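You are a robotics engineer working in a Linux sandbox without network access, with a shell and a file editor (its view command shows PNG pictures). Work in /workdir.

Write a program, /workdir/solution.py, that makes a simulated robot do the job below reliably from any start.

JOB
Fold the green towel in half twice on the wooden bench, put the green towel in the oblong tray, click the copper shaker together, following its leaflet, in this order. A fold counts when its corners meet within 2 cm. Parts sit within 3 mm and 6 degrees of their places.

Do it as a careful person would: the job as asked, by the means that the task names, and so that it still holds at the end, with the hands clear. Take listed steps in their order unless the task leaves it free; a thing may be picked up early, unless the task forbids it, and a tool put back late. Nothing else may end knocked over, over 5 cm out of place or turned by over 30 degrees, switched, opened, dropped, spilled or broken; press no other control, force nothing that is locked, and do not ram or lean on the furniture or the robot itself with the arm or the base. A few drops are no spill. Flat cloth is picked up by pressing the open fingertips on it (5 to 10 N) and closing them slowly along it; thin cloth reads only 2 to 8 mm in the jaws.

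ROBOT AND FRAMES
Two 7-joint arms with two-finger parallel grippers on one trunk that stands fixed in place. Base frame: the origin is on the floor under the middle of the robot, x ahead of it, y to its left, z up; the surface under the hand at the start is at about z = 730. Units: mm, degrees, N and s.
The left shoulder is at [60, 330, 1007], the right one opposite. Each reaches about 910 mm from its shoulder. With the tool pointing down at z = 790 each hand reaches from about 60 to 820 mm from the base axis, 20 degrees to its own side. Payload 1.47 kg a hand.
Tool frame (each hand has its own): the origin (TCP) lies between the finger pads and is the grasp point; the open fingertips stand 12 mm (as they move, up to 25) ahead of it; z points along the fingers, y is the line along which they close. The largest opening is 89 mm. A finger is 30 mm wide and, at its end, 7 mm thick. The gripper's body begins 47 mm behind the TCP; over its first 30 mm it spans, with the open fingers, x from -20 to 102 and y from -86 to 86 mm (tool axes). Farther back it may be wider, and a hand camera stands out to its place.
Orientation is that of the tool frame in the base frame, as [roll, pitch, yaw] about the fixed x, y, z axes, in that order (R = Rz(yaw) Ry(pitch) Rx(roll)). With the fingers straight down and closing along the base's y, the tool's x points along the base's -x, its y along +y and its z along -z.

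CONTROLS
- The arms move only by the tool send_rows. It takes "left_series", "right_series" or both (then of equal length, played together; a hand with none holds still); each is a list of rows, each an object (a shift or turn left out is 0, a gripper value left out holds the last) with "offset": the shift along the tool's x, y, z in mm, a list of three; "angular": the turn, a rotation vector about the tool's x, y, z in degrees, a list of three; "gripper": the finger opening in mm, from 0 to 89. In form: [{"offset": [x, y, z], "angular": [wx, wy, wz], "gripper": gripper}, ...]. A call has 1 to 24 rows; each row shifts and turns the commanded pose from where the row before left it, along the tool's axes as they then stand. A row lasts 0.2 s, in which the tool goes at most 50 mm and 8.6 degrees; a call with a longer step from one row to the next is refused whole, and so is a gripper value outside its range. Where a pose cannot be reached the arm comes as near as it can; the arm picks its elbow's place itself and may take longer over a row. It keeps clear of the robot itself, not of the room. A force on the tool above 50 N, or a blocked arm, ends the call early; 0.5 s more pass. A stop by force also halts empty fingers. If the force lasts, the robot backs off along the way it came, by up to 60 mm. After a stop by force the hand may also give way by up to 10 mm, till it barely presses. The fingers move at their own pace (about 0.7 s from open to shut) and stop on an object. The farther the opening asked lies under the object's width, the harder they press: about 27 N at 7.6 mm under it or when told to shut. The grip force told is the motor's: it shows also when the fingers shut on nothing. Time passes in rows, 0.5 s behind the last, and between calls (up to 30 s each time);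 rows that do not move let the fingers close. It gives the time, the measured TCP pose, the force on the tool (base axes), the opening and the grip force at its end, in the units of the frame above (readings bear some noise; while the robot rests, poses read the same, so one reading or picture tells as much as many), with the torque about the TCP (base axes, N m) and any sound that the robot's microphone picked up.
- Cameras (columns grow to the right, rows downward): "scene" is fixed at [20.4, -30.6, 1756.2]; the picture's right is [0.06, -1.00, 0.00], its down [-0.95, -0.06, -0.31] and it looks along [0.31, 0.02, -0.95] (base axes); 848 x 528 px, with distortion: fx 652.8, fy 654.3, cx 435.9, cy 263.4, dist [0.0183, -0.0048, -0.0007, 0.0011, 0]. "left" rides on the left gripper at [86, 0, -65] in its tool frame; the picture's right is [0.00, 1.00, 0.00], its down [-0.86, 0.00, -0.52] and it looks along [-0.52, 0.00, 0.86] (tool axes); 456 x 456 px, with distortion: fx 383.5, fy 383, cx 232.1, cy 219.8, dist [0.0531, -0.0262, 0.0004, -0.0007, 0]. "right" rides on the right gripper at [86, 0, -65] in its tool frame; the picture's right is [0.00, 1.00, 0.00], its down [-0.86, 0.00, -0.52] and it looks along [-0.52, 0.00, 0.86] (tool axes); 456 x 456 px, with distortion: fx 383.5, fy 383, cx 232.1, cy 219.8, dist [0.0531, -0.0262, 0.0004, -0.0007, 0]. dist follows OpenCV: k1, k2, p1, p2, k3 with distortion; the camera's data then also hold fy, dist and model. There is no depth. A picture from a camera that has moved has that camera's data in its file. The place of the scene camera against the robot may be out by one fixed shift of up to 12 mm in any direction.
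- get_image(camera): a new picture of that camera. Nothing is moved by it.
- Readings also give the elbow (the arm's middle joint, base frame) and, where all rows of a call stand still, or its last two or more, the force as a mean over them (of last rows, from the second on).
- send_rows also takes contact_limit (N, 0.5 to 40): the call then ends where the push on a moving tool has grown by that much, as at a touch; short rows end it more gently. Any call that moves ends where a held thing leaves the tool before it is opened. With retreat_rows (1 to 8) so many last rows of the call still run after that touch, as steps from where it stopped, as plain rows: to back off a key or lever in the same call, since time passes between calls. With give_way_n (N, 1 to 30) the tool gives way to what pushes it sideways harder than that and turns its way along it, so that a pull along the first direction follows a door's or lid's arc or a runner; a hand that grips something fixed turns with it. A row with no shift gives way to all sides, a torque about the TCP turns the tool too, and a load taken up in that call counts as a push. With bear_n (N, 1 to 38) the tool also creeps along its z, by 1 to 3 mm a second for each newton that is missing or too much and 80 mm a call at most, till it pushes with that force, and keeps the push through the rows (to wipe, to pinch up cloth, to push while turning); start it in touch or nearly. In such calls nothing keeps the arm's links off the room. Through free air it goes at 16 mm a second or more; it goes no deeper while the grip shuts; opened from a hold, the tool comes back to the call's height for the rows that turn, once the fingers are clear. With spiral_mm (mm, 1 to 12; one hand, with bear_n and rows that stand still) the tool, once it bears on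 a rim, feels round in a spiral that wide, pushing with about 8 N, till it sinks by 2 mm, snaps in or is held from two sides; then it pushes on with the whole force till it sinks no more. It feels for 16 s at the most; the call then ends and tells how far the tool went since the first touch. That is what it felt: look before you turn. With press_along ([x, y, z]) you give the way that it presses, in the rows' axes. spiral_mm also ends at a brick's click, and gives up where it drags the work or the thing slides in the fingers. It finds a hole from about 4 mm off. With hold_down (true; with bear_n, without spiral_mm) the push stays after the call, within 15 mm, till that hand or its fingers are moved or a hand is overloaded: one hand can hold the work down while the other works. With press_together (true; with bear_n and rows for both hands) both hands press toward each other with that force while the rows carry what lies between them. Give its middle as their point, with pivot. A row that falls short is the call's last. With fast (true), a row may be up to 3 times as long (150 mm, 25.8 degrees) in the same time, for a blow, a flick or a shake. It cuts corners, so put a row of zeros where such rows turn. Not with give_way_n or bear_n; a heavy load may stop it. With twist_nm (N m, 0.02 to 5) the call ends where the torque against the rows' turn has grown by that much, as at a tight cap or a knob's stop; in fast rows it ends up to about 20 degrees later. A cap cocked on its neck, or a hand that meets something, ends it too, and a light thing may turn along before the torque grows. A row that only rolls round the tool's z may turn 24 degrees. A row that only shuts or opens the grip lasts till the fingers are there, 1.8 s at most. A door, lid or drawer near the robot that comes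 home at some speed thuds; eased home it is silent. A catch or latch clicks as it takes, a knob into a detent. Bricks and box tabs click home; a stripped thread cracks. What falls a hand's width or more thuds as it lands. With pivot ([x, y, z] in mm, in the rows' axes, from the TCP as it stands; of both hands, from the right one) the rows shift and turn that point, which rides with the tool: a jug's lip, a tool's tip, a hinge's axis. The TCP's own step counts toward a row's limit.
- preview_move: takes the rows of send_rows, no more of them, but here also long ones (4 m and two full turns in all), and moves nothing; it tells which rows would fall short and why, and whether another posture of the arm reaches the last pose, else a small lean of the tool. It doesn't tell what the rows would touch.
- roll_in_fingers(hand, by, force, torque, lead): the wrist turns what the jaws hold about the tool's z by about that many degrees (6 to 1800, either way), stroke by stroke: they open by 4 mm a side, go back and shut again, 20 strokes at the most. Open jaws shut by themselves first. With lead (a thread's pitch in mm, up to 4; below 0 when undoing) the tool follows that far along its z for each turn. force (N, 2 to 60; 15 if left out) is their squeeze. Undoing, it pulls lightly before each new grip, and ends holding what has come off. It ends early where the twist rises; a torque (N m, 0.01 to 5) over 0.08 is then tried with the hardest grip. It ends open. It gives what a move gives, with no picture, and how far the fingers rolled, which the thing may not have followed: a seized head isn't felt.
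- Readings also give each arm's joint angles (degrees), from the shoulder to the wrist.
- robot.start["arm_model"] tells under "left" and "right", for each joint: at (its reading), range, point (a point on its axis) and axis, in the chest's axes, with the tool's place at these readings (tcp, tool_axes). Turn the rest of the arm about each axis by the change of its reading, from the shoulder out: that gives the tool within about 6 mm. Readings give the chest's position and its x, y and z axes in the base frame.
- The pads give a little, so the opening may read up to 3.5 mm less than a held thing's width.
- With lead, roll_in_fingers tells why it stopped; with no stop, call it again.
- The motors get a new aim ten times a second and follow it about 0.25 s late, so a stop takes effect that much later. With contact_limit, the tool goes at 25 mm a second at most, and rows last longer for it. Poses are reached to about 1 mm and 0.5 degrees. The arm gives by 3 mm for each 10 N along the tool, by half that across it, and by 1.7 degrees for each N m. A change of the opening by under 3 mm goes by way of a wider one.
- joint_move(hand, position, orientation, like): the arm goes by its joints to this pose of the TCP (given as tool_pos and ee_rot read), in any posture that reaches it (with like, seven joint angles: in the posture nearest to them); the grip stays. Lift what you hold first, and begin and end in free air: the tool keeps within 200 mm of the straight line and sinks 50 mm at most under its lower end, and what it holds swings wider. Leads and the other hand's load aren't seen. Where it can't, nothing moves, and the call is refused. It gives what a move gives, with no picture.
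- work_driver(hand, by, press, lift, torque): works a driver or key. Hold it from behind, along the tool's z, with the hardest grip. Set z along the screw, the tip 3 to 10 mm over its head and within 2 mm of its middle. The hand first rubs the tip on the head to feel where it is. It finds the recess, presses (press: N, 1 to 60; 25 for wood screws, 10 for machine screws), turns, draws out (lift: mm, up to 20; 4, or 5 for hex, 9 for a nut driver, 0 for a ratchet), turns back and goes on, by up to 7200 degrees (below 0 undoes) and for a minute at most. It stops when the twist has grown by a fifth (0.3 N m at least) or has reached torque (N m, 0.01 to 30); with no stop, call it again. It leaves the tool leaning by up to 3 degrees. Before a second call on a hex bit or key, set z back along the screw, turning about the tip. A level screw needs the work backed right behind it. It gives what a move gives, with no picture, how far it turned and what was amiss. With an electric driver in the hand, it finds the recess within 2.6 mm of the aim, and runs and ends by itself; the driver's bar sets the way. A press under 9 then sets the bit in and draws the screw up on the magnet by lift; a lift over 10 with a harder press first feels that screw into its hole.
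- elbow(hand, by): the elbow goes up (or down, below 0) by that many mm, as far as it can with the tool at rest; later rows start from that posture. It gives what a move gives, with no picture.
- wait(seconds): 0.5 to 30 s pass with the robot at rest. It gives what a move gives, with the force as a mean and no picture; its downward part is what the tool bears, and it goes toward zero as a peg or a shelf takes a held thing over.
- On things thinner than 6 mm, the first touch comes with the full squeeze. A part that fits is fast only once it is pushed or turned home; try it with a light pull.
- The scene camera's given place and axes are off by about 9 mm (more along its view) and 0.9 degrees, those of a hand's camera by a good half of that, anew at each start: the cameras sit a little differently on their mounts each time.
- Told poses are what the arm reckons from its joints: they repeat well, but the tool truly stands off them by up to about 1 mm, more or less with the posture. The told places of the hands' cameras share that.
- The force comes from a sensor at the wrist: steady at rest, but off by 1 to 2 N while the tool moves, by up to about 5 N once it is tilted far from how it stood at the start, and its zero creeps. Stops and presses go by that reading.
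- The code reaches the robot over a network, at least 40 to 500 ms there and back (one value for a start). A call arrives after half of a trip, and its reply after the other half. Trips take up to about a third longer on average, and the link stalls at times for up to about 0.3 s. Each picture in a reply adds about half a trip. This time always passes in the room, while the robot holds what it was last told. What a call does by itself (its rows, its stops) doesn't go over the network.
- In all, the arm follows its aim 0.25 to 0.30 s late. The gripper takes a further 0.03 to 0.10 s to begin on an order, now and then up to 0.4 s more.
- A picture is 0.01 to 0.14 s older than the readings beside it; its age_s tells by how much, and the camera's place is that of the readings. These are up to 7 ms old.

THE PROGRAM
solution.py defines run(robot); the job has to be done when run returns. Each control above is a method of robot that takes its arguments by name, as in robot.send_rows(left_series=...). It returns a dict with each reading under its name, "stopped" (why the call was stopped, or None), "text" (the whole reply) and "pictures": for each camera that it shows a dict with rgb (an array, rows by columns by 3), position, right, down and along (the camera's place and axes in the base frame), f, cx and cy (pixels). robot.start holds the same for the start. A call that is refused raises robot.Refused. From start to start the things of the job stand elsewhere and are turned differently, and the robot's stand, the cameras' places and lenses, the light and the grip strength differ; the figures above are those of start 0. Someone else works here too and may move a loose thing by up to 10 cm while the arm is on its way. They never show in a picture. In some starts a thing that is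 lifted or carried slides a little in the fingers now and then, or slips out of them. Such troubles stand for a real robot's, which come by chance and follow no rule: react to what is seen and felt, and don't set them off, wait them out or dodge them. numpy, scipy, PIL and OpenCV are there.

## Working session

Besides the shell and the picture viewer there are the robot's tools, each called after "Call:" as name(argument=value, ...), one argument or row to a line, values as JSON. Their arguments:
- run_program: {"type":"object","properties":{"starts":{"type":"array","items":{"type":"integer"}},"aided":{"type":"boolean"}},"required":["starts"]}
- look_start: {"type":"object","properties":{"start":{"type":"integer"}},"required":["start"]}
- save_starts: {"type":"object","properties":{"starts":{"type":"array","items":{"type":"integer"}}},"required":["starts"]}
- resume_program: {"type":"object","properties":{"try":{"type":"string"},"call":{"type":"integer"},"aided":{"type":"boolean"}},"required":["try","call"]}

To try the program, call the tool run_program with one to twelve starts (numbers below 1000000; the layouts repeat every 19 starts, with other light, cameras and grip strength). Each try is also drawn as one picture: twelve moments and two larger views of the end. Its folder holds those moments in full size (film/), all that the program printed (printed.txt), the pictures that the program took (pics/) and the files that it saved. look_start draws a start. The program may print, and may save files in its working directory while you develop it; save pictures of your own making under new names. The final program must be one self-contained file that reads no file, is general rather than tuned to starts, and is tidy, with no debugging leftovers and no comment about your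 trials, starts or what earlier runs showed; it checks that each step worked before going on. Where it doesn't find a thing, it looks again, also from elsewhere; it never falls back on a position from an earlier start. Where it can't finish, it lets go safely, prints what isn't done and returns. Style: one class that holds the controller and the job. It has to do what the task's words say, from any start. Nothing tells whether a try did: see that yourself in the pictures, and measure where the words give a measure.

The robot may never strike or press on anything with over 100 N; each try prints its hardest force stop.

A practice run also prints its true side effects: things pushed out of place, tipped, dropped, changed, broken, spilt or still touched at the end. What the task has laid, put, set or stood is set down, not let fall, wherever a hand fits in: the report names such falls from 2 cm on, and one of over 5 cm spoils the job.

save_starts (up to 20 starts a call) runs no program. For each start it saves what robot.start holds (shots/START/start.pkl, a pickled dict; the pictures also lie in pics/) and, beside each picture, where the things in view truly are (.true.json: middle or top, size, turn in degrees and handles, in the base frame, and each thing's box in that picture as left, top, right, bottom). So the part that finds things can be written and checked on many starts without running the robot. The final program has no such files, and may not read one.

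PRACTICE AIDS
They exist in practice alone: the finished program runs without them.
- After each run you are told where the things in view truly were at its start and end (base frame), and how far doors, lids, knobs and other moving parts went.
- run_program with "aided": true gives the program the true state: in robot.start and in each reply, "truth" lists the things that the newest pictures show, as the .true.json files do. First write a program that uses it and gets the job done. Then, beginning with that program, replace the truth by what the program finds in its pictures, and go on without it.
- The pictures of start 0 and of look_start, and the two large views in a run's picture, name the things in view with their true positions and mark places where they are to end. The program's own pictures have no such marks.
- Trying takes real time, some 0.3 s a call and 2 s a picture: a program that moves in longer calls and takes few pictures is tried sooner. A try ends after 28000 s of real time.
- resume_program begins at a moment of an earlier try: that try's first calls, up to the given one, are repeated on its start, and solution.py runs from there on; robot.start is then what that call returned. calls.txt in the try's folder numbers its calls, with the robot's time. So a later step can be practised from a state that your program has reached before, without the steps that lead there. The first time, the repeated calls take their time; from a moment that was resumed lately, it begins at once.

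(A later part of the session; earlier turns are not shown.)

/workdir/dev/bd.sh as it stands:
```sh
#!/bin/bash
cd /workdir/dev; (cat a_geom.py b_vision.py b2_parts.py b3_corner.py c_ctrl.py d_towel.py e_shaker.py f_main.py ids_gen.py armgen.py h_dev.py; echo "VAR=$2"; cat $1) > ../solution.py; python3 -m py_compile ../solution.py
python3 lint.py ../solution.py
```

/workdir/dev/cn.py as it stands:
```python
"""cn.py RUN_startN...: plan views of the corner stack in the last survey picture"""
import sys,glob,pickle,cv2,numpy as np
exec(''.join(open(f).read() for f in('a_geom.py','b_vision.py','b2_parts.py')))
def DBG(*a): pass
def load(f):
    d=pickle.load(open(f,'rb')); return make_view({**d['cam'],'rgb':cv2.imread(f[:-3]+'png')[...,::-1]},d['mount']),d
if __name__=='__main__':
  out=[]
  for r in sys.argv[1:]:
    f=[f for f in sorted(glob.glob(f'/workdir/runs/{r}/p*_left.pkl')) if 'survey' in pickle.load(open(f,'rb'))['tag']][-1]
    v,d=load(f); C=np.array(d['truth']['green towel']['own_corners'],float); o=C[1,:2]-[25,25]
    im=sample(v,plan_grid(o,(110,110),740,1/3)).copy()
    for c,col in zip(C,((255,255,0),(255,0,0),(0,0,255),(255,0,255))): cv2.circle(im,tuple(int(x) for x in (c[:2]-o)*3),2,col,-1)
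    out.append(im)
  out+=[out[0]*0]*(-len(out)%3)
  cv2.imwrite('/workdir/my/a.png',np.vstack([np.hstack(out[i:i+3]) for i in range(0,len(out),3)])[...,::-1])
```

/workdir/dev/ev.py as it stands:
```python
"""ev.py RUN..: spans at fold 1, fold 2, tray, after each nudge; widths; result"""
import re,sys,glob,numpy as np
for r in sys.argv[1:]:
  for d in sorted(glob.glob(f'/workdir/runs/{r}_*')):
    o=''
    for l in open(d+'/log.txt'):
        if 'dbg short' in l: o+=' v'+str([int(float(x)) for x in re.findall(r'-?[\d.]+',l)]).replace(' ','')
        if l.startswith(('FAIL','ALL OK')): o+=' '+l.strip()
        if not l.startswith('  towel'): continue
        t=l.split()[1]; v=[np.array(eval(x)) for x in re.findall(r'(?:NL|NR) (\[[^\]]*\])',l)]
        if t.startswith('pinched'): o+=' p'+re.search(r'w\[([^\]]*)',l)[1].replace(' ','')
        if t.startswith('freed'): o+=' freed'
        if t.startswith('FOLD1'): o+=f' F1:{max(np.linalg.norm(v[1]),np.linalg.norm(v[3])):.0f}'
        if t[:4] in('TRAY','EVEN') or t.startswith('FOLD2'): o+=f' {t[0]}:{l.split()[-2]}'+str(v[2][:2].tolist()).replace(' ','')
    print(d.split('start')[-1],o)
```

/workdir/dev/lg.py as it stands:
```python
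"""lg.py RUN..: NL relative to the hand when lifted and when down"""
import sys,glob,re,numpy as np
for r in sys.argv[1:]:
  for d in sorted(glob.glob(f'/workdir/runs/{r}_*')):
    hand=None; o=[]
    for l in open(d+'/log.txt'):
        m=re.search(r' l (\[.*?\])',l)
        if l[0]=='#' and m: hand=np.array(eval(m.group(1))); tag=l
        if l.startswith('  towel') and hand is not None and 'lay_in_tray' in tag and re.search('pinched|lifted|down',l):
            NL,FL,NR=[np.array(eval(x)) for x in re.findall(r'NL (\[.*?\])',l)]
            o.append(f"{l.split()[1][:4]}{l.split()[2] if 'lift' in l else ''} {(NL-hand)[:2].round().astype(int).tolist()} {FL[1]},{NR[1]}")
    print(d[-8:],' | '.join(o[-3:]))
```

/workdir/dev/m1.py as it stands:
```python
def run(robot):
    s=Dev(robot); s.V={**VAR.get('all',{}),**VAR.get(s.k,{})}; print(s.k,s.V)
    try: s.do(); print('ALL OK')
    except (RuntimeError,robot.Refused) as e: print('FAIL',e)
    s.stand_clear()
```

```bash
cd /workdir/dev; python3 ev.py 122; python3 lg.py 122 103; cat le.py; python3 le.py 122
```

```text
104  p4.4,2.8 F1:10 p8.0 F:10[-3,-5] p8.8 T:10[3,0] E:9[2,0] v[-9,-2] ALL OK
108  p2.9,2.9 F1:11 p6.7 F:12[-1,-6] p10.2 T:13[6,-7] p10.2 T:14[2,-1] E:15[-3,0] v[-14,0] ALL OK
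123  p2.9,3.3 F1:11 p6.8 F:11[-4,-4] p7.7 T:8[1,-2] E:10[-2,-5] v[-6,-3] ALL OK
142  p3.9,3.6 F1:12 p8.1 F:10[-3,-4] p7.5 T:9[1,-2] E:9[1,-3] v[-9,-5] ALL OK
25  p2.9,2.9 F1:12 p7.6 F:9[-2,-2] p6.1 T:8[-1,1] E:9[-3,1] v[-7,-5] ALL OK
28  p2.9,4.0 F1:11 p6.1 F:15[-10,-3] p11.5 T:10[5,-3] E:10[4,-3] v[-7,-4] ALL OK
29  freed p2.9,2.9 F1:17 p6.0 F:22[-17,-7] p7.6 T:12[4,-7] E:12[2,-8] v[-13,-1] ALL OK
47  p2.6,2.6 F1:10 p8.2 F:14[-1,8] p11.9 T:15[-12,7] E:16[-13,8] v[-4,-10] ALL OK
66  p3.6,4.0 F1:9 p6.5 F:15[-11,-6] p6.1 T:19[3,-17] p5.1 T:11[-1,-6] E:11[-2,-7] v[-7,-4] ALL OK
69  p4.8,2.9 F1:11 p6.7 F:10[-3,-5] p8.4 T:8[2,-1] E:7[-1,0] v[-8,-3] ALL OK
85  p2.7,2.7 F1:12 p8.2 F:11[4,1] p6.2 T:10[-1,3] E:9[-1,2] v[-5,-7] ALL OK
9  p5.2,3.6 F1:10 p6.9 F:12[-9,-1] p10.4 T:12[1,-10] E:12[0,-10] v[-5,-3] ALL OK
start104 liftw8.4 [-100, -50] -4,-5 | down [-97, -72] 1,0
start108 down [-101, -58] -5,-7 | liftw10.2 [-96, -13] -1,-18 | down [-93, -46] 4,0
start123 liftw7.7 [-98, -41] -7,-10 | down [-93, -70] -3,-3
start142 liftw8.1 [-98, -40] -9,-10 | down [-93, -70] -6,-3
_start25 liftw6.1 [-96, -38] -6,-8 | down [-88, -73] -4,1
_start28 liftw10.4 [-95, -66] -9,-15 | down [-94, -89] 0,-4
_start29 liftw6.8 [-104, -29] -16,-23 | down [-103, -64] -3,-8
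_start47 liftw11.6 [-93, -58] -6,-4 | down [-92, -81] 5,7
_start66 down [-100, -60] -13,-17 | liftw5.1 [-97, -35] -13,-17 | down [-90, -66] -7,-7
_start69 liftw6.5 [-101, -41] -6,-7 | down [-96, -69] -4,-1
_start85 liftw5.9 [-94, -53] -4,0 | down [-88, -75] -4,3
2_start9 liftw8.0 [-92, -53] -11,-16 | down [-88, -79] -4,-9
start100 pinc [-93, -79] -11,-18 | liftw10.9 [-94, -61] -11,-16 | down [-89, -93] 0,-1
start101 pinc [-103, -66] -10,-11 | liftw5.6 [-102, -40] -11,-15 | down [-99, -69] 0,-3
start102 pinc [-96, -77] -7,-7 | liftw9.2 [-98, -59] -6,-7 | down [-96, -81] -1,-2
start103 pinc [-97, -81] -6,-6 | liftw10.9 [-97, -67] -6,-7 | down [-92, -92] 2,1
start104 pinc [-96, -79] -4,-9 | liftw4.8 [-96, -71] 2,-4 | down [-92, -108] 22,19
start105 pinc [-96, -69] -4,-10 | liftw4.2 [-95, -54] -3,-10 | down [-97, -86] 7,1
start106 pinc [-92, -80] -9,-9 | liftw10.9 [-92, -62] -9,-10 | down [-87, -90] -2,-3
start107 pinc [-95, -61] -4,-11 | liftw6.4 [-94, -48] -2,-9 | down [-91, -56] -3,-9
start108 pinc [-95, -86] -4,-1 | liftw11.5 [-92, -82] -5,2 | down [-87, -108] 0,15
start109 pinc [-93, -80] -10,-14 | liftw11.2 [-92, -66] -10,-15 | down [-87, -94] -1,-2
_start98 pinc [-99, -75] -8,-9 | liftw12.0 [-96, -67] -8,-10 | down [-92, -89] -2,-2
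_start99 pinc [-97, -68] -14,-15 | liftw6.8 [-95, -52] -14,-14 | down [-95, -84] -1,0
"""le.py RUN: last towel survey of each start, as a plan view"""
import sys
exec(open('cn.py').read().split("if __name__")[0]); out=[]
for r in sys.argv[1:]:
 for d in sorted(glob.glob(f'/workdir/runs/{r}_*')):
    p=[l.split()[2] for l in open(d+'/log.txt') if 'PIC' in l and 'survey_towel' in l][-1]; v,k=load(f'{d}/{p}.pkl'); t=k['truth']['green towel']
    im=sample(v,plan_grid(np.array(t['centre'][:2])-[135,110],(270,220),742,1/1.35)).transpose(1,0,2)[::-1,::-1].copy()
    cv2.putText(im,f"{d[-11:]} {t['lies_open']} {t['top_z']:.0f}",(4,16),0,0.5,(255,255,0),1); out.append(im)
n=min(len(out),4); out+=[out[0]*0]*(-len(out)%n); cv2.imwrite('/workdir/my/a.png',np.vstack([np.hstack(out[i:i+n]) for i in range(0,len(out),n)])[...,::-1])
```

View /workdir/my/a.png

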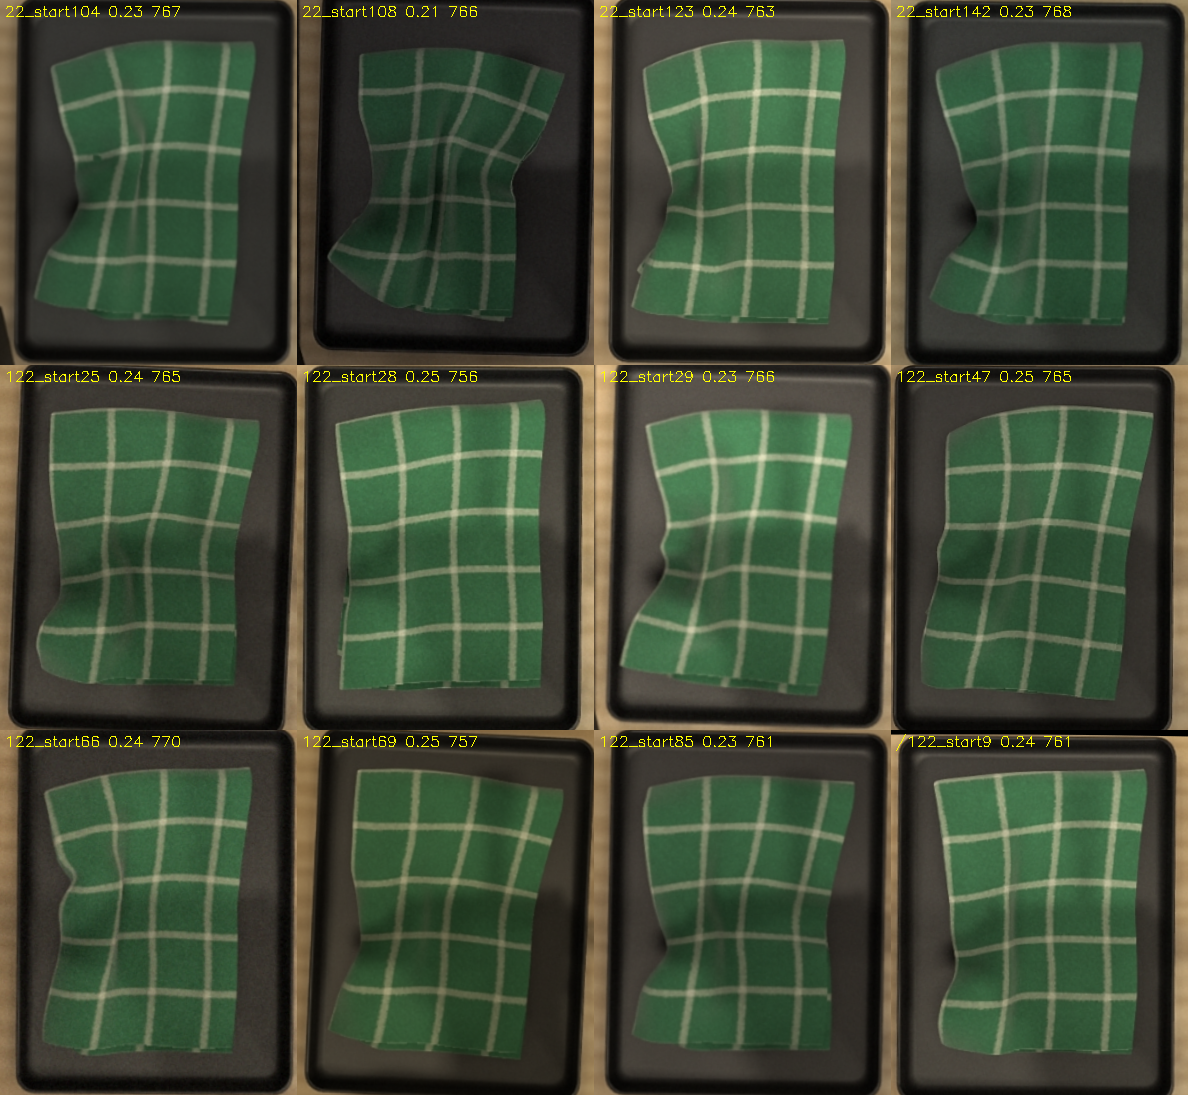

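```bash
cd /workdir/runs; for s in 108 66; do grep "  towel\|dbg inside" 122_start$s/log.txt | tail -16 | cut -c9-130; echo; done; grep -h "dbg inside" 122_*/log.txt | cut -c1-60; echo; grep -h "dbg inside" 103_*/log.txt | cut -c1-60
```

```text
FOLD2 NL [448, 204, 731] FL-NL [-4, 2, 2] NR-NL [-1, -6, 10] FR-NR [-5, 5, -6] top 759 open 0.27 span 12 9
slid ((35.0, -65.0)) NL [447, -28, 731] FL-NL [-1, -4, 2] NR-NL [6, -2, 10] FR-NR [-5, -5, -6] top 759 open 0.27 span 12 7
pinched w[10.2] NL [451, -30, 731] FL-NL [-2, -4, 2] NR-NL [7, -4, 11] FR-NR [-6, -2, -7] top 773 open 0.2 span 14 9
lifted w5.1 NL [451, -9, 731] FL-NL [-2, -4, 2] NR-NL [5, -7, 5] FR-NR [-5, -1, -3] top 813 open 0.17 span 10 9
down NL [452, -10, 731] FL-NL [-2, -5, 2] NR-NL [6, -7, 9] FR-NR [-5, -1, -6] top 784 open 0.19 span 13 9
opened NL [452, -12, 731] FL-NL [-2, -5, 2] NR-NL [6, -7, 9] FR-NR [-5, -1, -6] top 767 open 0.24 span 13 9
TRAY NL [452, -12, 731] FL-NL [-2, -5, 2] NR-NL [6, -7, 9] FR-NR [-5, -1, -6] top 767 open 0.24 span 13 9
nside 257.44 [177.07 209.54 143.27]
pinched w[10.2] NL [457, -17, 731] FL-NL [-2, -4, 1] NR-NL [6, -6, 5] FR-NR [-6, -2, -1] top 777 open 0.16 span 10 8
lifted w10.2 NL [456, 9, 731] FL-NL [-4, -1, 1] NR-NL [6, -18, 11] FR-NR [-8, 11, -8] top 817 open 0.14 span 22 20
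down NL [458, 285, 735] FL-NL [-7, 4, 0] NR-NL [3, 0, 4] FR-NR [-5, -2, -2] top 794 open 0.16 span 11 11
opened NL [458, 286, 735] FL-NL [-9, 4, 1] NR-NL [2, -1, 8] FR-NR [-7, -1, -4] top 785 open 0.19 span 14 12
TRAY NL [458, 286, 735] FL-NL [-9, 4, 1] NR-NL [2, -1, 8] FR-NR [-7, -1, -4] top 785 open 0.19 span 14 12
slid ((0.0, 0.0)) NL [458, 285, 735] FL-NL [-14, 4, 2] NR-NL [-3, 0, 7] FR-NR [-7, -1, -3] top 766 open 0.21 span 15 15
EVENpat NL [458, 285, 735] FL-NL [-14, 4, 2] NR-NL [-3, 0, 7] FR-NR [-7, -1, -3] top 766 open 0.21 span 15 15
nside -7.25 [157.84 189.27 142.64]

FOLD2 NL [390, 297, 731] FL-NL [-8, -2, 1] NR-NL [-11, -6, 9] FR-NR [0, 8, -5] top 756 open 0.28 span 15 13
slid ((107.0, -78.0)) NL [461, 56, 731] FL-NL [1, -8, 1] NR-NL [6, -10, 9] FR-NR [-8, -1, -5] top 756 open 0.27 span 15 12
pinched w[6.1] NL [465, 54, 731] FL-NL [1, -12, 1] NR-NL [7, -17, 9] FR-NR [-9, 1, -3] top 775 open 0.21 span 20 18
lifted w5.1 NL [461, 74, 731] FL-NL [-1, -14, 1] NR-NL [3, -19, 4] FR-NR [-7, 1, -1] top 816 open 0.19 span 20 19
down NL [462, 73, 731] FL-NL [-1, -13, 1] NR-NL [4, -17, 8] FR-NR [-7, 0, -3] top 787 open 0.21 span 19 17
opened NL [462, 72, 731] FL-NL [-1, -13, 1] NR-NL [3, -17, 7] FR-NR [-7, 0, -4] top 764 open 0.26 span 19 17
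TRAY NL [462, 72, 731] FL-NL [-1, -13, 1] NR-NL [3, -17, 7] FR-NR [-7, 0, -4] top 764 open 0.26 span 19 17
nside 275.38 [199.36 210.05 145.77]
pinched w[5.1] NL [469, 69, 731] FL-NL [0, -13, 1] NR-NL [4, -17, 6] FR-NR [-7, 0, -3] top 784 open 0.19 span 18 17
lifted w5.1 NL [465, 83, 731] FL-NL [0, -13, 0] NR-NL [3, -17, 4] FR-NR [-6, 0, -2] top 825 open 0.17 span 18 17
down NL [462, 361, 735] FL-NL [-3, -7, 1] NR-NL [0, -7, 7] FR-NR [-5, -2, -3] top 801 open 0.19 span 11 10
opened NL [462, 361, 735] FL-NL [-4, -6, 1] NR-NL [-1, -6, 8] FR-NR [-6, -1, -4] top 789 open 0.23 span 11 10
TRAY NL [462, 361, 735] FL-NL [-4, -6, 1] NR-NL [-1, -6, 8] FR-NR [-6, -1, -4] top 789 open 0.23 span 11 10
slid ((0.0, 0.0)) NL [461, 361, 735] FL-NL [-3, -6, 1] NR-NL [-2, -7, 7] FR-NR [-5, -1, -3] top 770 open 0.24 span 11 11
EVENpat NL [461, 361, 735] FL-NL [-3, -6, 1] NR-NL [-2, -7, 7] FR-NR [-5, -1, -3] top 770 open 0.24 span 11 11
nside -16.94 [188.02 213.4  140.23]

   dbg inside -11.87 [176.41 211.95 144.26]
   dbg inside 257.44 [177.07 209.54 143.27]
   dbg inside -7.25 [157.84 189.27 142.64]
   dbg inside -13.53 [182.18 213.28 144.42]
   dbg inside -14.44 [175.03 212.4  143.01]
   dbg inside -16.66 [192.21 200.   141.6 ]
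   dbg inside -20.0 [199.02 215.01 147.01]
   dbg inside -7.93 [183.1  212.48 147.65]
   dbg inside -11.5 [188.07 215.82 144.5 ]
   dbg inside 275.38 [199.36 210.05 145.77]
   dbg inside -16.94 [188.02 213.4  140.23]
   dbg inside -15.99 [196.35 205.51 142.71]
   dbg inside -17.15 [187.52 201.9  145.42]
   dbg inside -18.34 [196.06 213.23 140.13]

   dbg inside -16.54 [183.07 216.02 150.01]
   dbg inside -21.02 [199.42 212.58 129.26]
   dbg inside -15.89 [173.83 215.84 148.1 ]
   dbg inside -22.0 [202.01 215.06 144.01]
   dbg inside -15.34 [197.21 210.15 169.3 ]
   dbg inside -11.84 [188.38 222.99 144.35]
   dbg inside -19.67 [176.   214.02 143.01]
   dbg inside 271.61 [178.91 210.4  144.  ]
   dbg inside 281.81 [178.03 208.87 138.92]
   dbg inside 295.92 [171.19 210.05 142.97]
   dbg inside 296.18 [172.68 210.05 142.01]
   dbg inside -14.26 [195.13 208.12 155.05]
   dbg inside -14.96 [197.43 214.23 148.22]
   dbg inside -20.36 [173.14 212.04 147.03]
   dbg inside -18.66 [180.8  218.83 147.67]
```

```bash
cd /workdir/dev
./bd.sh m1.py "{'all':dict(shaker=0,D=76,F=10,thin=3.8)}"; python3 mock.py 13 035 | tail -3
```

```text
mock calls 142
```

Call:
run_program(
  starts=[9,28,47,104,123,142,143,108,105,98,103,107],
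  aided=true,
)

```text
start 9: the program ran to its end; ended at 208 s after 105 calls; force stops 0; side effects: none; picture: runs/123_start9/film.png
truly, at the start (base frame, mm): green towel middle [534.0, 84.0, 731.0], its own corners [[697.0, 295.0, 731.0], [397.0, 305.0, 731.0], [378.0, -117.0, 731.0], [678.0, -127.0, 732.0]], 100% lying open; wooden bench top [649.0, -201.0, 730.0], turned 90.0 degrees; tray top [559.0, 409.0, 734.0], turned -90.0 degrees; shaker boot middle [574.0, -214.0, 739.0], turned 88.0 degrees; shaker tin middle [545.0, -310.0, 774.0], turned -145.0 degrees; strainer middle [430.0, -239.0, 737.0], turned 93.0 degrees; shaker dome middle [692.0, -240.0, 751.0], turned 143.0 degrees; shaker cap middle [414.0, -318.0, 739.0], turned 138.0 degrees; blue box inner wall middle [528.0, -401.0, 731.0], turned to 0.0 degrees (shut 90.0, open 0.0); blue box wall top middle [528.0, -428.0, 731.0], turned to -0.0 degrees (shut 90.0, open 0.0); blue box right front ear middle [413.0, -454.0, 731.0], turned to -0.0 degrees (shut 90.0, open 0.0); blue box front wall middle [528.0, -455.0, 731.0], turned to -0.0 degrees (shut 90.0, open 0.0); blue box left front ear middle [644.0, -454.0, 731.0], turned to -0.0 degrees (shut 90.0, open 0.0); brandy middle [712.0, -379.0, 739.0], turned -90.0 degrees; blue box right side middle [413.0, -566.0, 731.0], turned to 0.0 degrees (shut 90.0, open 0.0); blue box middle [528.0, -566.0, 731.0], turned -180.0 degrees
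truly, at the end (base frame, mm): green towel middle [562.0, 411.0, 740.0], its own corners [[455.0, 349.0, 736.0], [457.0, 353.0, 735.0], [461.0, 349.0, 741.0], [456.0, 347.0, 738.0]], 25% lying open; wooden bench top [649.0, -201.0, 730.0], turned 90.0 degrees; tray top [560.0, 412.0, 734.0], turned -91.0 degrees; shaker boot middle [574.0, -214.0, 739.0], turned 88.0 degrees; shaker tin middle [545.0, -310.0, 774.0], turned -145.0 degrees; strainer middle [430.0, -239.0, 737.0], turned 93.0 degrees; shaker dome middle [692.0, -240.0, 751.0], turned 143.0 degrees; shaker cap middle [414.0, -318.0, 739.0], turned 138.0 degrees; blue box right front ear middle [413.0, -454.0, 731.0], turned to -0.0 degrees (shut 90.0, open 0.0); blue box right side middle [413.0, -566.0, 731.0], turned to 0.0 degrees (shut 90.0, open 0.0); blue box front wall middle [528.0, -455.0, 731.0], turned to -0.0 degrees (shut 90.0, open 0.0); blue box wall top middle [528.0, -428.0, 731.0], turned to -0.0 degrees (shut 90.0, open 0.0); ring handle middle [505.0, 630.0, 760.0], turned 90.0 degrees; blue box right back ear middle [413.0, -676.0, 731.0], turned to 0.0 degrees (shut 90.0, open 0.0); blue box inner wall middle [528.0, -401.0, 731.0], turned to 0.0 degrees (shut 90.0, open 0.0); blue box middle [528.0, -566.0, 731.0], turned -180.0 degrees
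truly, parts that move: blue box inner wall turns from 90 (shut) to 0 (open) degrees: 0 at the start, 0 to 0 on the way, 0 at the end; blue box wall top turns from 90 (shut) to 0 (open) degrees: -0 at the start, -0 to -0 on the way, -0 at the end; blue box right front ear turns from 90 (shut) to 0 (open) degrees: -0 at the start, -0 to -0 on the way, -0 at the end; blue box front wall turns from 90 (shut) to 0 (open) degrees: -0 at the start, -0 to -0 on the way, -0 at the end; blue box left front ear turns from 90 (shut) to 0 (open) degrees: -0 at the start, -0 to -0 on the way, -0 at the end; blue box right side turns from 90 (shut) to 0 (open) degrees: 0 at the start, 0 to 0 on the way, 0 at the end; blue box right back ear turns from 90 (shut) to 0 (open) degrees: 0 at the start, 0 to 0 on the way, 0 at the end; blue box back wall turns from 90 (shut) to 0 (open) degrees: -0 at the start, -0 to -0 on the way, -0 at the end

start 28: the program ran to its end; ended at 232 s after 115 calls; force stops 0; side effects: none; picture: runs/123_start28/film.png
truly, at the start (base frame, mm): green towel middle [534.0, 84.0, 731.0], its own corners [[697.0, 295.0, 731.0], [397.0, 305.0, 731.0], [378.0, -117.0, 731.0], [678.0, -127.0, 732.0]], 100% lying open; wooden bench top [649.0, -201.0, 730.0], turned 90.0 degrees; tray top [559.0, 409.0, 734.0], turned -90.0 degrees; shaker boot middle [574.0, -214.0, 739.0], turned 88.0 degrees; shaker tin middle [545.0, -310.0, 774.0], turned -145.0 degrees; strainer middle [430.0, -239.0, 737.0], turned 93.0 degrees; shaker dome middle [692.0, -240.0, 751.0], turned 143.0 degrees; shaker cap middle [414.0, -318.0, 739.0], turned 138.0 degrees; blue box inner wall middle [528.0, -401.0, 731.0], turned to 0.0 degrees (shut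 90.0, open 0.0); blue box right front ear middle [413.0, -454.0, 731.0], turned to -0.0 degrees (shut 90.0, open 0.0); blue box wall top middle [528.0, -428.0, 731.0], turned to -0.0 degrees (shut 90.0, open 0.0); oblong tray middle [559.0, 409.0, 740.0], turned -90.0 degrees; blue box front wall middle [528.0, -455.0, 731.0], turned to -0.0 degrees (shut 90.0, open 0.0)
truly, at the end (base frame, mm): green towel middle [564.0, 405.0, 741.0], its own corners [[462.0, 337.0, 737.0], [468.0, 340.0, 735.0], [461.0, 344.0, 743.0], [458.0, 336.0, 739.0]], 25% lying open; wooden bench top [649.0, -201.0, 730.0], turned 90.0 degrees; tray top [559.0, 411.0, 734.0], turned -91.0 degrees; shaker boot middle [574.0, -214.0, 739.0], turned 88.0 degrees; shaker tin middle [545.0, -310.0, 774.0], turned -145.0 degrees; strainer middle [430.0, -239.0, 737.0], turned 93.0 degrees; shaker dome middle [692.0, -240.0, 751.0], turned 143.0 degrees; shaker cap middle [414.0, -318.0, 739.0], turned 138.0 degrees; blue box right front ear middle [413.0, -454.0, 731.0], turned to -0.0 degrees (shut 90.0, open 0.0); blue box right side middle [413.0, -566.0, 731.0], turned to 0.0 degrees (shut 90.0, open 0.0); blue box front wall middle [528.0, -455.0, 731.0], turned to -0.0 degrees (shut 90.0, open 0.0); blue box wall top middle [528.0, -428.0, 731.0], turned to -0.0 degrees (shut 90.0, open 0.0); ring handle middle [505.0, 630.0, 760.0], turned 90.0 degrees; blue box right back ear middle [413.0, -676.0, 731.0], turned to 0.0 degrees (shut 90.0, open 0.0); blue box inner wall middle [528.0, -401.0, 731.0], turned to 0.0 degrees (shut 90.0, open 0.0); blue box middle [528.0, -566.0, 731.0], turned -180.0 degrees
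truly, parts that move: blue box inner wall turns from 90 (shut) to 0 (open) degrees: 0 at the start, 0 to 0 on the way, 0 at the end; blue box right front ear turns from 90 (shut) to 0 (open) degrees: -0 at the start, -0 to -0 on the way, -0 at the end; blue box wall top turns from 90 (shut) to 0 (open) degrees: -0 at the start, -0 to -0 on the way, -0 at the end; blue box front wall turns from 90 (shut) to 0 (open) degrees: -0 at the start, -0 to -0 on the way, -0 at the end; blue box right side turns from 90 (shut) to 0 (open) degrees: 0 at the start, 0 to 0 on the way, 0 at the end; blue box right back ear turns from 90 (shut) to 0 (open) degrees: 0 at the start, 0 to 0 on the way, 0 at the end; blue box back wall turns from 90 (shut) to 0 (open) degrees: -0 at the start, -0 to -0 on the way, -0 at the end; blue box left front ear turns from 90 (shut) to 0 (open) degrees: -0 at the start, -0 to -0 on the way, -0 at the end

start 47: the program ran to its end; ended at 234 s after 115 calls; force stops 0; side effects: none; picture: runs/123_start47/film.png
truly, at the start (base frame, mm): green towel middle [534.0, 84.0, 731.0], its own corners [[697.0, 295.0, 731.0], [397.0, 305.0, 731.0], [378.0, -117.0, 731.0], [678.0, -127.0, 732.0]], 100% lying open; wooden bench top [649.0, -201.0, 730.0], turned 90.0 degrees; tray top [559.0, 409.0, 734.0], turned -90.0 degrees; shaker boot middle [574.0, -214.0, 739.0], turned 88.0 degrees; shaker tin middle [545.0, -310.0, 774.0], turned -145.0 degrees; strainer middle [430.0, -239.0, 737.0], turned 93.0 degrees; shaker dome middle [692.0, -240.0, 751.0], turned 143.0 degrees; shaker cap middle [414.0, -318.0, 739.0], turned 138.0 degrees; blue box inner wall middle [528.0, -401.0, 731.0], turned to 0.0 degrees (shut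 90.0, open 0.0); blue box wall top middle [528.0, -428.0, 731.0], turned to -0.0 degrees (shut 90.0, open 0.0); blue box front wall middle [528.0, -455.0, 731.0], turned to -0.0 degrees (shut 90.0, open 0.0); blue box right front ear middle [413.0, -454.0, 731.0], turned to -0.0 degrees (shut 90.0, open 0.0); blue box left front ear middle [644.0, -454.0, 731.0], turned to -0.0 degrees (shut 90.0, open 0.0); brandy middle [712.0, -379.0, 739.0], turned -90.0 degrees; curacao middle [712.0, -484.0, 739.0], turned -90.0 degrees; blue box middle [528.0, -566.0, 731.0], turned -180.0 degrees
truly, at the end (base frame, mm): green towel middle [562.0, 408.0, 741.0], its own corners [[459.0, 348.0, 736.0], [462.0, 351.0, 735.0], [462.0, 343.0, 742.0], [456.0, 342.0, 739.0]], 24% lying open; wooden bench top [649.0, -201.0, 730.0], turned 90.0 degrees; tray top [559.0, 409.0, 734.0], turned -90.0 degrees; shaker boot middle [574.0, -214.0, 739.0], turned 88.0 degrees; shaker tin middle [545.0, -310.0, 774.0], turned -145.0 degrees; strainer middle [430.0, -239.0, 737.0], turned 93.0 degrees; shaker dome middle [692.0, -240.0, 751.0], turned 143.0 degrees; shaker cap middle [414.0, -318.0, 739.0], turned 138.0 degrees; blue box right front ear middle [413.0, -454.0, 731.0], turned to -0.0 degrees (shut 90.0, open 0.0); blue box right side middle [413.0, -566.0, 731.0], turned to 0.0 degrees (shut 90.0, open 0.0); blue box front wall middle [528.0, -455.0, 731.0], turned to -0.0 degrees (shut 90.0, open 0.0); blue box wall top middle [528.0, -428.0, 731.0], turned to -0.0 degrees (shut 90.0, open 0.0); ring handle middle [505.0, 630.0, 760.0], turned 90.0 degrees; blue box right back ear middle [413.0, -676.0, 731.0], turned to 0.0 degrees (shut 90.0, open 0.0); blue box inner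 wall middle [528.0, -401.0, 731.0], turned to 0.0 degrees (shut 90.0, open 0.0); blue box middle [528.0, -566.0, 731.0], turned -180.0 degrees
truly, parts that move: blue box inner wall turns from 90 (shut) to 0 (open) degrees: 0 at the start, 0 to 0 on the way, 0 at the end; blue box wall top turns from 90 (shut) to 0 (open) degrees: -0 at the start, -0 to -0 on the way, -0 at the end; blue box front wall turns from 90 (shut) to 0 (open) degrees: -0 at the start, -0 to -0 on the way, -0 at the end; blue box right front ear turns from 90 (shut) to 0 (open) degrees: -0 at the start, -0 to -0 on the way, -0 at the end; blue box left front ear turns from 90 (shut) to 0 (open) degrees: -0 at the start, -0 to -0 on the way, -0 at the end; blue box right side turns from 90 (shut) to 0 (open) degrees: 0 at the start, 0 to 0 on the way, 0 at the end; blue box right back ear turns from 90 (shut) to 0 (open) degrees: 0 at the start, 0 to 0 on the way, 0 at the end; blue box back wall turns from 90 (shut) to 0 (open) degrees: -0 at the start, -0 to -0 on the way, -0 at the end

start 104: the program ran to its end; ended at 205 s after 104 calls; force stops 0; side effects: none; picture: runs/123_start104/film.png
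truly, at the start (base frame, mm): green towel middle [534.0, 84.0, 731.0], its own corners [[697.0, 295.0, 731.0], [397.0, 305.0, 731.0], [378.0, -117.0, 731.0], [678.0, -127.0, 732.0]], 100% lying open; wooden bench top [649.0, -201.0, 730.0], turned 90.0 degrees; shaker boot middle [574.0, -214.0, 739.0], turned 88.0 degrees; shaker tin middle [545.0, -310.0, 774.0], turned -145.0 degrees; strainer middle [430.0, -239.0, 737.0], turned 93.0 degrees; shaker dome middle [692.0, -240.0, 751.0], turned 143.0 degrees; shaker cap middle [414.0, -318.0, 739.0], turned 138.0 degrees; blue box inner wall middle [528.0, -401.0, 731.0], turned to 0.0 degrees (shut 90.0, open 0.0); blue box wall top middle [528.0, -428.0, 731.0], turned to -0.0 degrees (shut 90.0, open 0.0); blue box front wall middle [528.0, -455.0, 731.0], turned to -0.0 degrees (shut 90.0, open 0.0); brandy middle [712.0, -379.0, 739.0], turned -90.0 degrees; blue box left front ear middle [644.0, -454.0, 731.0], turned to -0.0 degrees (shut 90.0, open 0.0); blue box right front ear middle [413.0, -454.0, 731.0], turned to -0.0 degrees (shut 90.0, open 0.0); curacao middle [712.0, -484.0, 739.0], turned -90.0 degrees; blue box middle [528.0, -566.0, 731.0], turned -180.0 degrees; blue box left side middle [644.0, -566.0, 731.0], turned to 0.0 degrees (shut 90.0, open 0.0)
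truly, at the end (base frame, mm): green towel middle [564.0, 413.0, 743.0], its own corners [[464.0, 354.0, 736.0], [467.0, 362.0, 735.0], [463.0, 355.0, 741.0], [460.0, 351.0, 738.0]], 23% lying open; wooden bench top [649.0, -201.0, 730.0], turned 90.0 degrees; tray top [560.0, 410.0, 734.0], turned -91.0 degrees; shaker boot middle [574.0, -214.0, 739.0], turned 88.0 degrees; shaker tin middle [545.0, -310.0, 774.0], turned -145.0 degrees; strainer middle [430.0, -239.0, 737.0], turned 93.0 degrees; shaker dome middle [692.0, -240.0, 751.0], turned 143.0 degrees; shaker cap middle [414.0, -318.0, 739.0], turned 138.0 degrees; blue box right front ear middle [413.0, -454.0, 731.0], turned to -0.0 degrees (shut 90.0, open 0.0); blue box right side middle [413.0, -566.0, 731.0], turned to 0.0 degrees (shut 90.0, open 0.0); blue box front wall middle [528.0, -455.0, 731.0], turned to -0.0 degrees (shut 90.0, open 0.0); blue box wall top middle [528.0, -428.0, 731.0], turned to -0.0 degrees (shut 90.0, open 0.0); ring handle middle [505.0, 630.0, 760.0], turned 90.0 degrees; blue box right back ear middle [413.0, -676.0, 731.0], turned to 0.0 degrees (shut 90.0, open 0.0); blue box inner wall middle [528.0, -401.0, 731.0], turned to 0.0 degrees (shut 90.0, open 0.0); blue box middle [528.0, -566.0, 731.0], turned -180.0 degrees
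truly, parts that move: blue box inner wall turns from 90 (shut) to 0 (open) degrees: 0 at the start, 0 to 0 on the way, 0 at the end; blue box wall top turns from 90 (shut) to 0 (open) degrees: -0 at the start, -0 to -0 on the way, -0 at the end; blue box front wall turns from 90 (shut) to 0 (open) degrees: -0 at the start, -0 to -0 on the way, -0 at the end; blue box left front ear turns from 90 (shut) to 0 (open) degrees: -0 at the start, -0 to -0 on the way, -0 at the end; blue box right front ear turns from 90 (shut) to 0 (open) degrees: -0 at the start, -0 to -0 on the way, -0 at the end; blue box left side turns from 90 (shut) to 0 (open) degrees: 0 at the start, 0 to 0 on the way, 0 at the end; blue box right side turns from 90 (shut) to 0 (open) degrees: 0 at the start, 0 to 0 on the way, 0 at the end; blue box back wall turns from 90 (shut) to 0 (open) degrees: -0 at the start, -0 to -0 on the way, -0 at the end

start 123: the program ran to its end; ended at 280 s after 115 calls; force stops 0; side effects: none; picture: runs/123_start123/film.png
truly, at the start (base frame, mm): green towel middle [534.0, 84.0, 731.0], its own corners [[697.0, 295.0, 731.0], [397.0, 305.0, 731.0], [378.0, -117.0, 731.0], [678.0, -127.0, 732.0]], 100% lying open; wooden bench top [649.0, -201.0, 730.0], turned 90.0 degrees; tray top [559.0, 409.0, 734.0], turned -90.0 degrees; shaker boot middle [574.0, -214.0, 739.0], turned 88.0 degrees; shaker tin middle [545.0, -310.0, 774.0], turned -145.0 degrees; strainer middle [430.0, -239.0, 737.0], turned 93.0 degrees; shaker dome middle [692.0, -240.0, 751.0], turned 143.0 degrees; shaker cap middle [414.0, -318.0, 739.0], turned 138.0 degrees; blue box right front ear middle [413.0, -454.0, 731.0], turned to -0.0 degrees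 (shut 90.0, open 0.0); blue box inner wall middle [528.0, -401.0, 731.0], turned to 0.0 degrees (shut 90.0, open 0.0); blue box wall top middle [528.0, -428.0, 731.0], turned to -0.0 degrees (shut 90.0, open 0.0); blue box front wall middle [528.0, -455.0, 731.0], turned to -0.0 degrees (shut 90.0, open 0.0); blue box right side middle [413.0, -566.0, 731.0], turned to 0.0 degrees (shut 90.0, open 0.0)
truly, at the end (base frame, mm): green towel middle [557.0, 413.0, 741.0], its own corners [[459.0, 345.0, 737.0], [462.0, 345.0, 735.0], [461.0, 349.0, 742.0], [459.0, 344.0, 738.0]], 24% lying open; wooden bench top [649.0, -201.0, 730.0], turned 90.0 degrees; tray top [559.0, 410.0, 734.0], turned -91.0 degrees; shaker boot middle [574.0, -214.0, 739.0], turned 88.0 degrees; shaker tin middle [545.0, -310.0, 774.0], turned -145.0 degrees; strainer middle [430.0, -239.0, 737.0], turned 93.0 degrees; shaker dome middle [692.0, -240.0, 751.0], turned 143.0 degrees; shaker cap middle [414.0, -318.0, 739.0], turned 138.0 degrees; blue box right front ear middle [413.0, -454.0, 731.0], turned to -0.0 degrees (shut 90.0, open 0.0); blue box right side middle [413.0, -566.0, 731.0], turned to 0.0 degrees (shut 90.0, open 0.0); blue box front wall middle [528.0, -455.0, 731.0], turned to -0.0 degrees (shut 90.0, open 0.0); blue box wall top middle [528.0, -428.0, 731.0], turned to -0.0 degrees (shut 90.0, open 0.0); ring handle middle [505.0, 630.0, 760.0], turned 90.0 degrees; blue box right back ear middle [413.0, -676.0, 731.0], turned to 0.0 degrees (shut 90.0, open 0.0); blue box inner wall middle [528.0, -401.0, 731.0], turned to 0.0 degrees (shut 90.0, open 0.0); blue box middle [528.0, -566.0, 731.0], turned -180.0 degrees
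truly, parts that move: blue box right front ear turns from 90 (shut) to 0 (open) degrees: -0 at the start, -0 to -0 on the way, -0 at the end; blue box inner wall turns from 90 (shut) to 0 (open) degrees: 0 at the start, 0 to 0 on the way, 0 at the end; blue box wall top turns from 90 (shut) to 0 (open) degrees: -0 at the start, -0 to -0 on the way, -0 at the end; blue box front wall turns from 90 (shut) to 0 (open) degrees: -0 at the start, -0 to -0 on the way, -0 at the end; blue box right side turns from 90 (shut) to 0 (open) degrees: 0 at the start, 0 to 0 on the way, 0 at the end; blue box right back ear turns from 90 (shut) to 0 (open) degrees: 0 at the start, 0 to 0 on the way, 0 at the end; blue box back wall turns from 90 (shut) to 0 (open) degrees: -0 at the start, -0 to -0 on the way, -0 at the end; blue box left front ear turns from 90 (shut) to 0 (open) degrees: -0 at the start, -0 to -0 on the way, -0 at the end

start 142: the program ran to its end; ended at 248 s after 122 calls; force stops 0; side effects: none; picture: runs/123_start142/film.png
truly, at the start (base frame, mm): green towel middle [534.0, 84.0, 731.0], its own corners [[697.0, 295.0, 731.0], [397.0, 305.0, 731.0], [378.0, -117.0, 731.0], [678.0, -127.0, 732.0]], 100% lying open; wooden bench top [649.0, -201.0, 730.0], turned 90.0 degrees; tray top [559.0, 409.0, 734.0], turned -90.0 degrees; shaker boot middle [574.0, -214.0, 739.0], turned 88.0 degrees; shaker tin middle [545.0, -310.0, 774.0], turned -145.0 degrees; strainer middle [430.0, -239.0, 737.0], turned 93.0 degrees; shaker dome middle [692.0, -240.0, 751.0], turned 143.0 degrees; shaker cap middle [414.0, -318.0, 739.0], turned 138.0 degrees; blue box inner wall middle [528.0, -401.0, 731.0], turned to 0.0 degrees (shut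 90.0, open 0.0); blue box right front ear middle [413.0, -454.0, 731.0], turned to -0.0 degrees (shut 90.0, open 0.0); blue box wall top middle [528.0, -428.0, 731.0], turned to -0.0 degrees (shut 90.0, open 0.0); blue box front wall middle [528.0, -455.0, 731.0], turned to -0.0 degrees (shut 90.0, open 0.0)
truly, at the end (base frame, mm): green towel middle [561.0, 392.0, 742.0], its own corners [[459.0, 326.0, 737.0], [463.0, 329.0, 735.0], [471.0, 326.0, 744.0], [459.0, 323.0, 738.0]], 24% lying open; wooden bench top [649.0, -201.0, 730.0], turned 90.0 degrees; tray top [559.0, 410.0, 734.0], turned -91.0 degrees; shaker boot middle [574.0, -214.0, 739.0], turned 88.0 degrees; shaker tin middle [545.0, -310.0, 774.0], turned -145.0 degrees; strainer middle [430.0, -239.0, 737.0], turned 93.0 degrees; shaker dome middle [692.0, -240.0, 751.0], turned 143.0 degrees; shaker cap middle [414.0, -318.0, 739.0], turned 138.0 degrees; blue box right front ear middle [413.0, -454.0, 731.0], turned to -0.0 degrees (shut 90.0, open 0.0); blue box right side middle [413.0, -566.0, 731.0], turned to 0.0 degrees (shut 90.0, open 0.0); blue box front wall middle [528.0, -455.0, 731.0], turned to -0.0 degrees (shut 90.0, open 0.0); blue box wall top middle [528.0, -428.0, 731.0], turned to -0.0 degrees (shut 90.0, open 0.0); ring handle middle [505.0, 630.0, 760.0], turned 90.0 degrees; blue box right back ear middle [413.0, -676.0, 731.0], turned to 0.0 degrees (shut 90.0, open 0.0); blue box inner wall middle [528.0, -401.0, 731.0], turned to 0.0 degrees (shut 90.0, open 0.0); blue box middle [528.0, -566.0, 731.0], turned -180.0 degrees
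truly, parts that move: blue box inner wall turns from 90 (shut) to 0 (open) degrees: 0 at the start, 0 to 0 on the way, 0 at the end; blue box right front ear turns from 90 (shut) to 0 (open) degrees: -0 at the start, -0 to -0 on the way, -0 at the end; blue box wall top turns from 90 (shut) to 0 (open) degrees: -0 at the start, -0 to -0 on the way, -0 at the end; blue box front wall turns from 90 (shut) to 0 (open) degrees: -0 at the start, -0 to -0 on the way, -0 at the end; blue box right side turns from 90 (shut) to 0 (open) degrees: 0 at the start, 0 to 0 on the way, 0 at the end; blue box right back ear turns from 90 (shut) to 0 (open) degrees: 0 at the start, 0 to 0 on the way, 0 at the end; blue box back wall turns from 90 (shut) to 0 (open) degrees: -0 at the start, -0 to -0 on the way, -0 at the end; blue box left front ear turns from 90 (shut) to 0 (open) degrees: -0 at the start, -0 to -0 on the way, -0 at the end

start 143: the program ran to its end; ended at 290 s after 149 calls; force stops 0; side effects: none; picture: runs/123_start143/film.png
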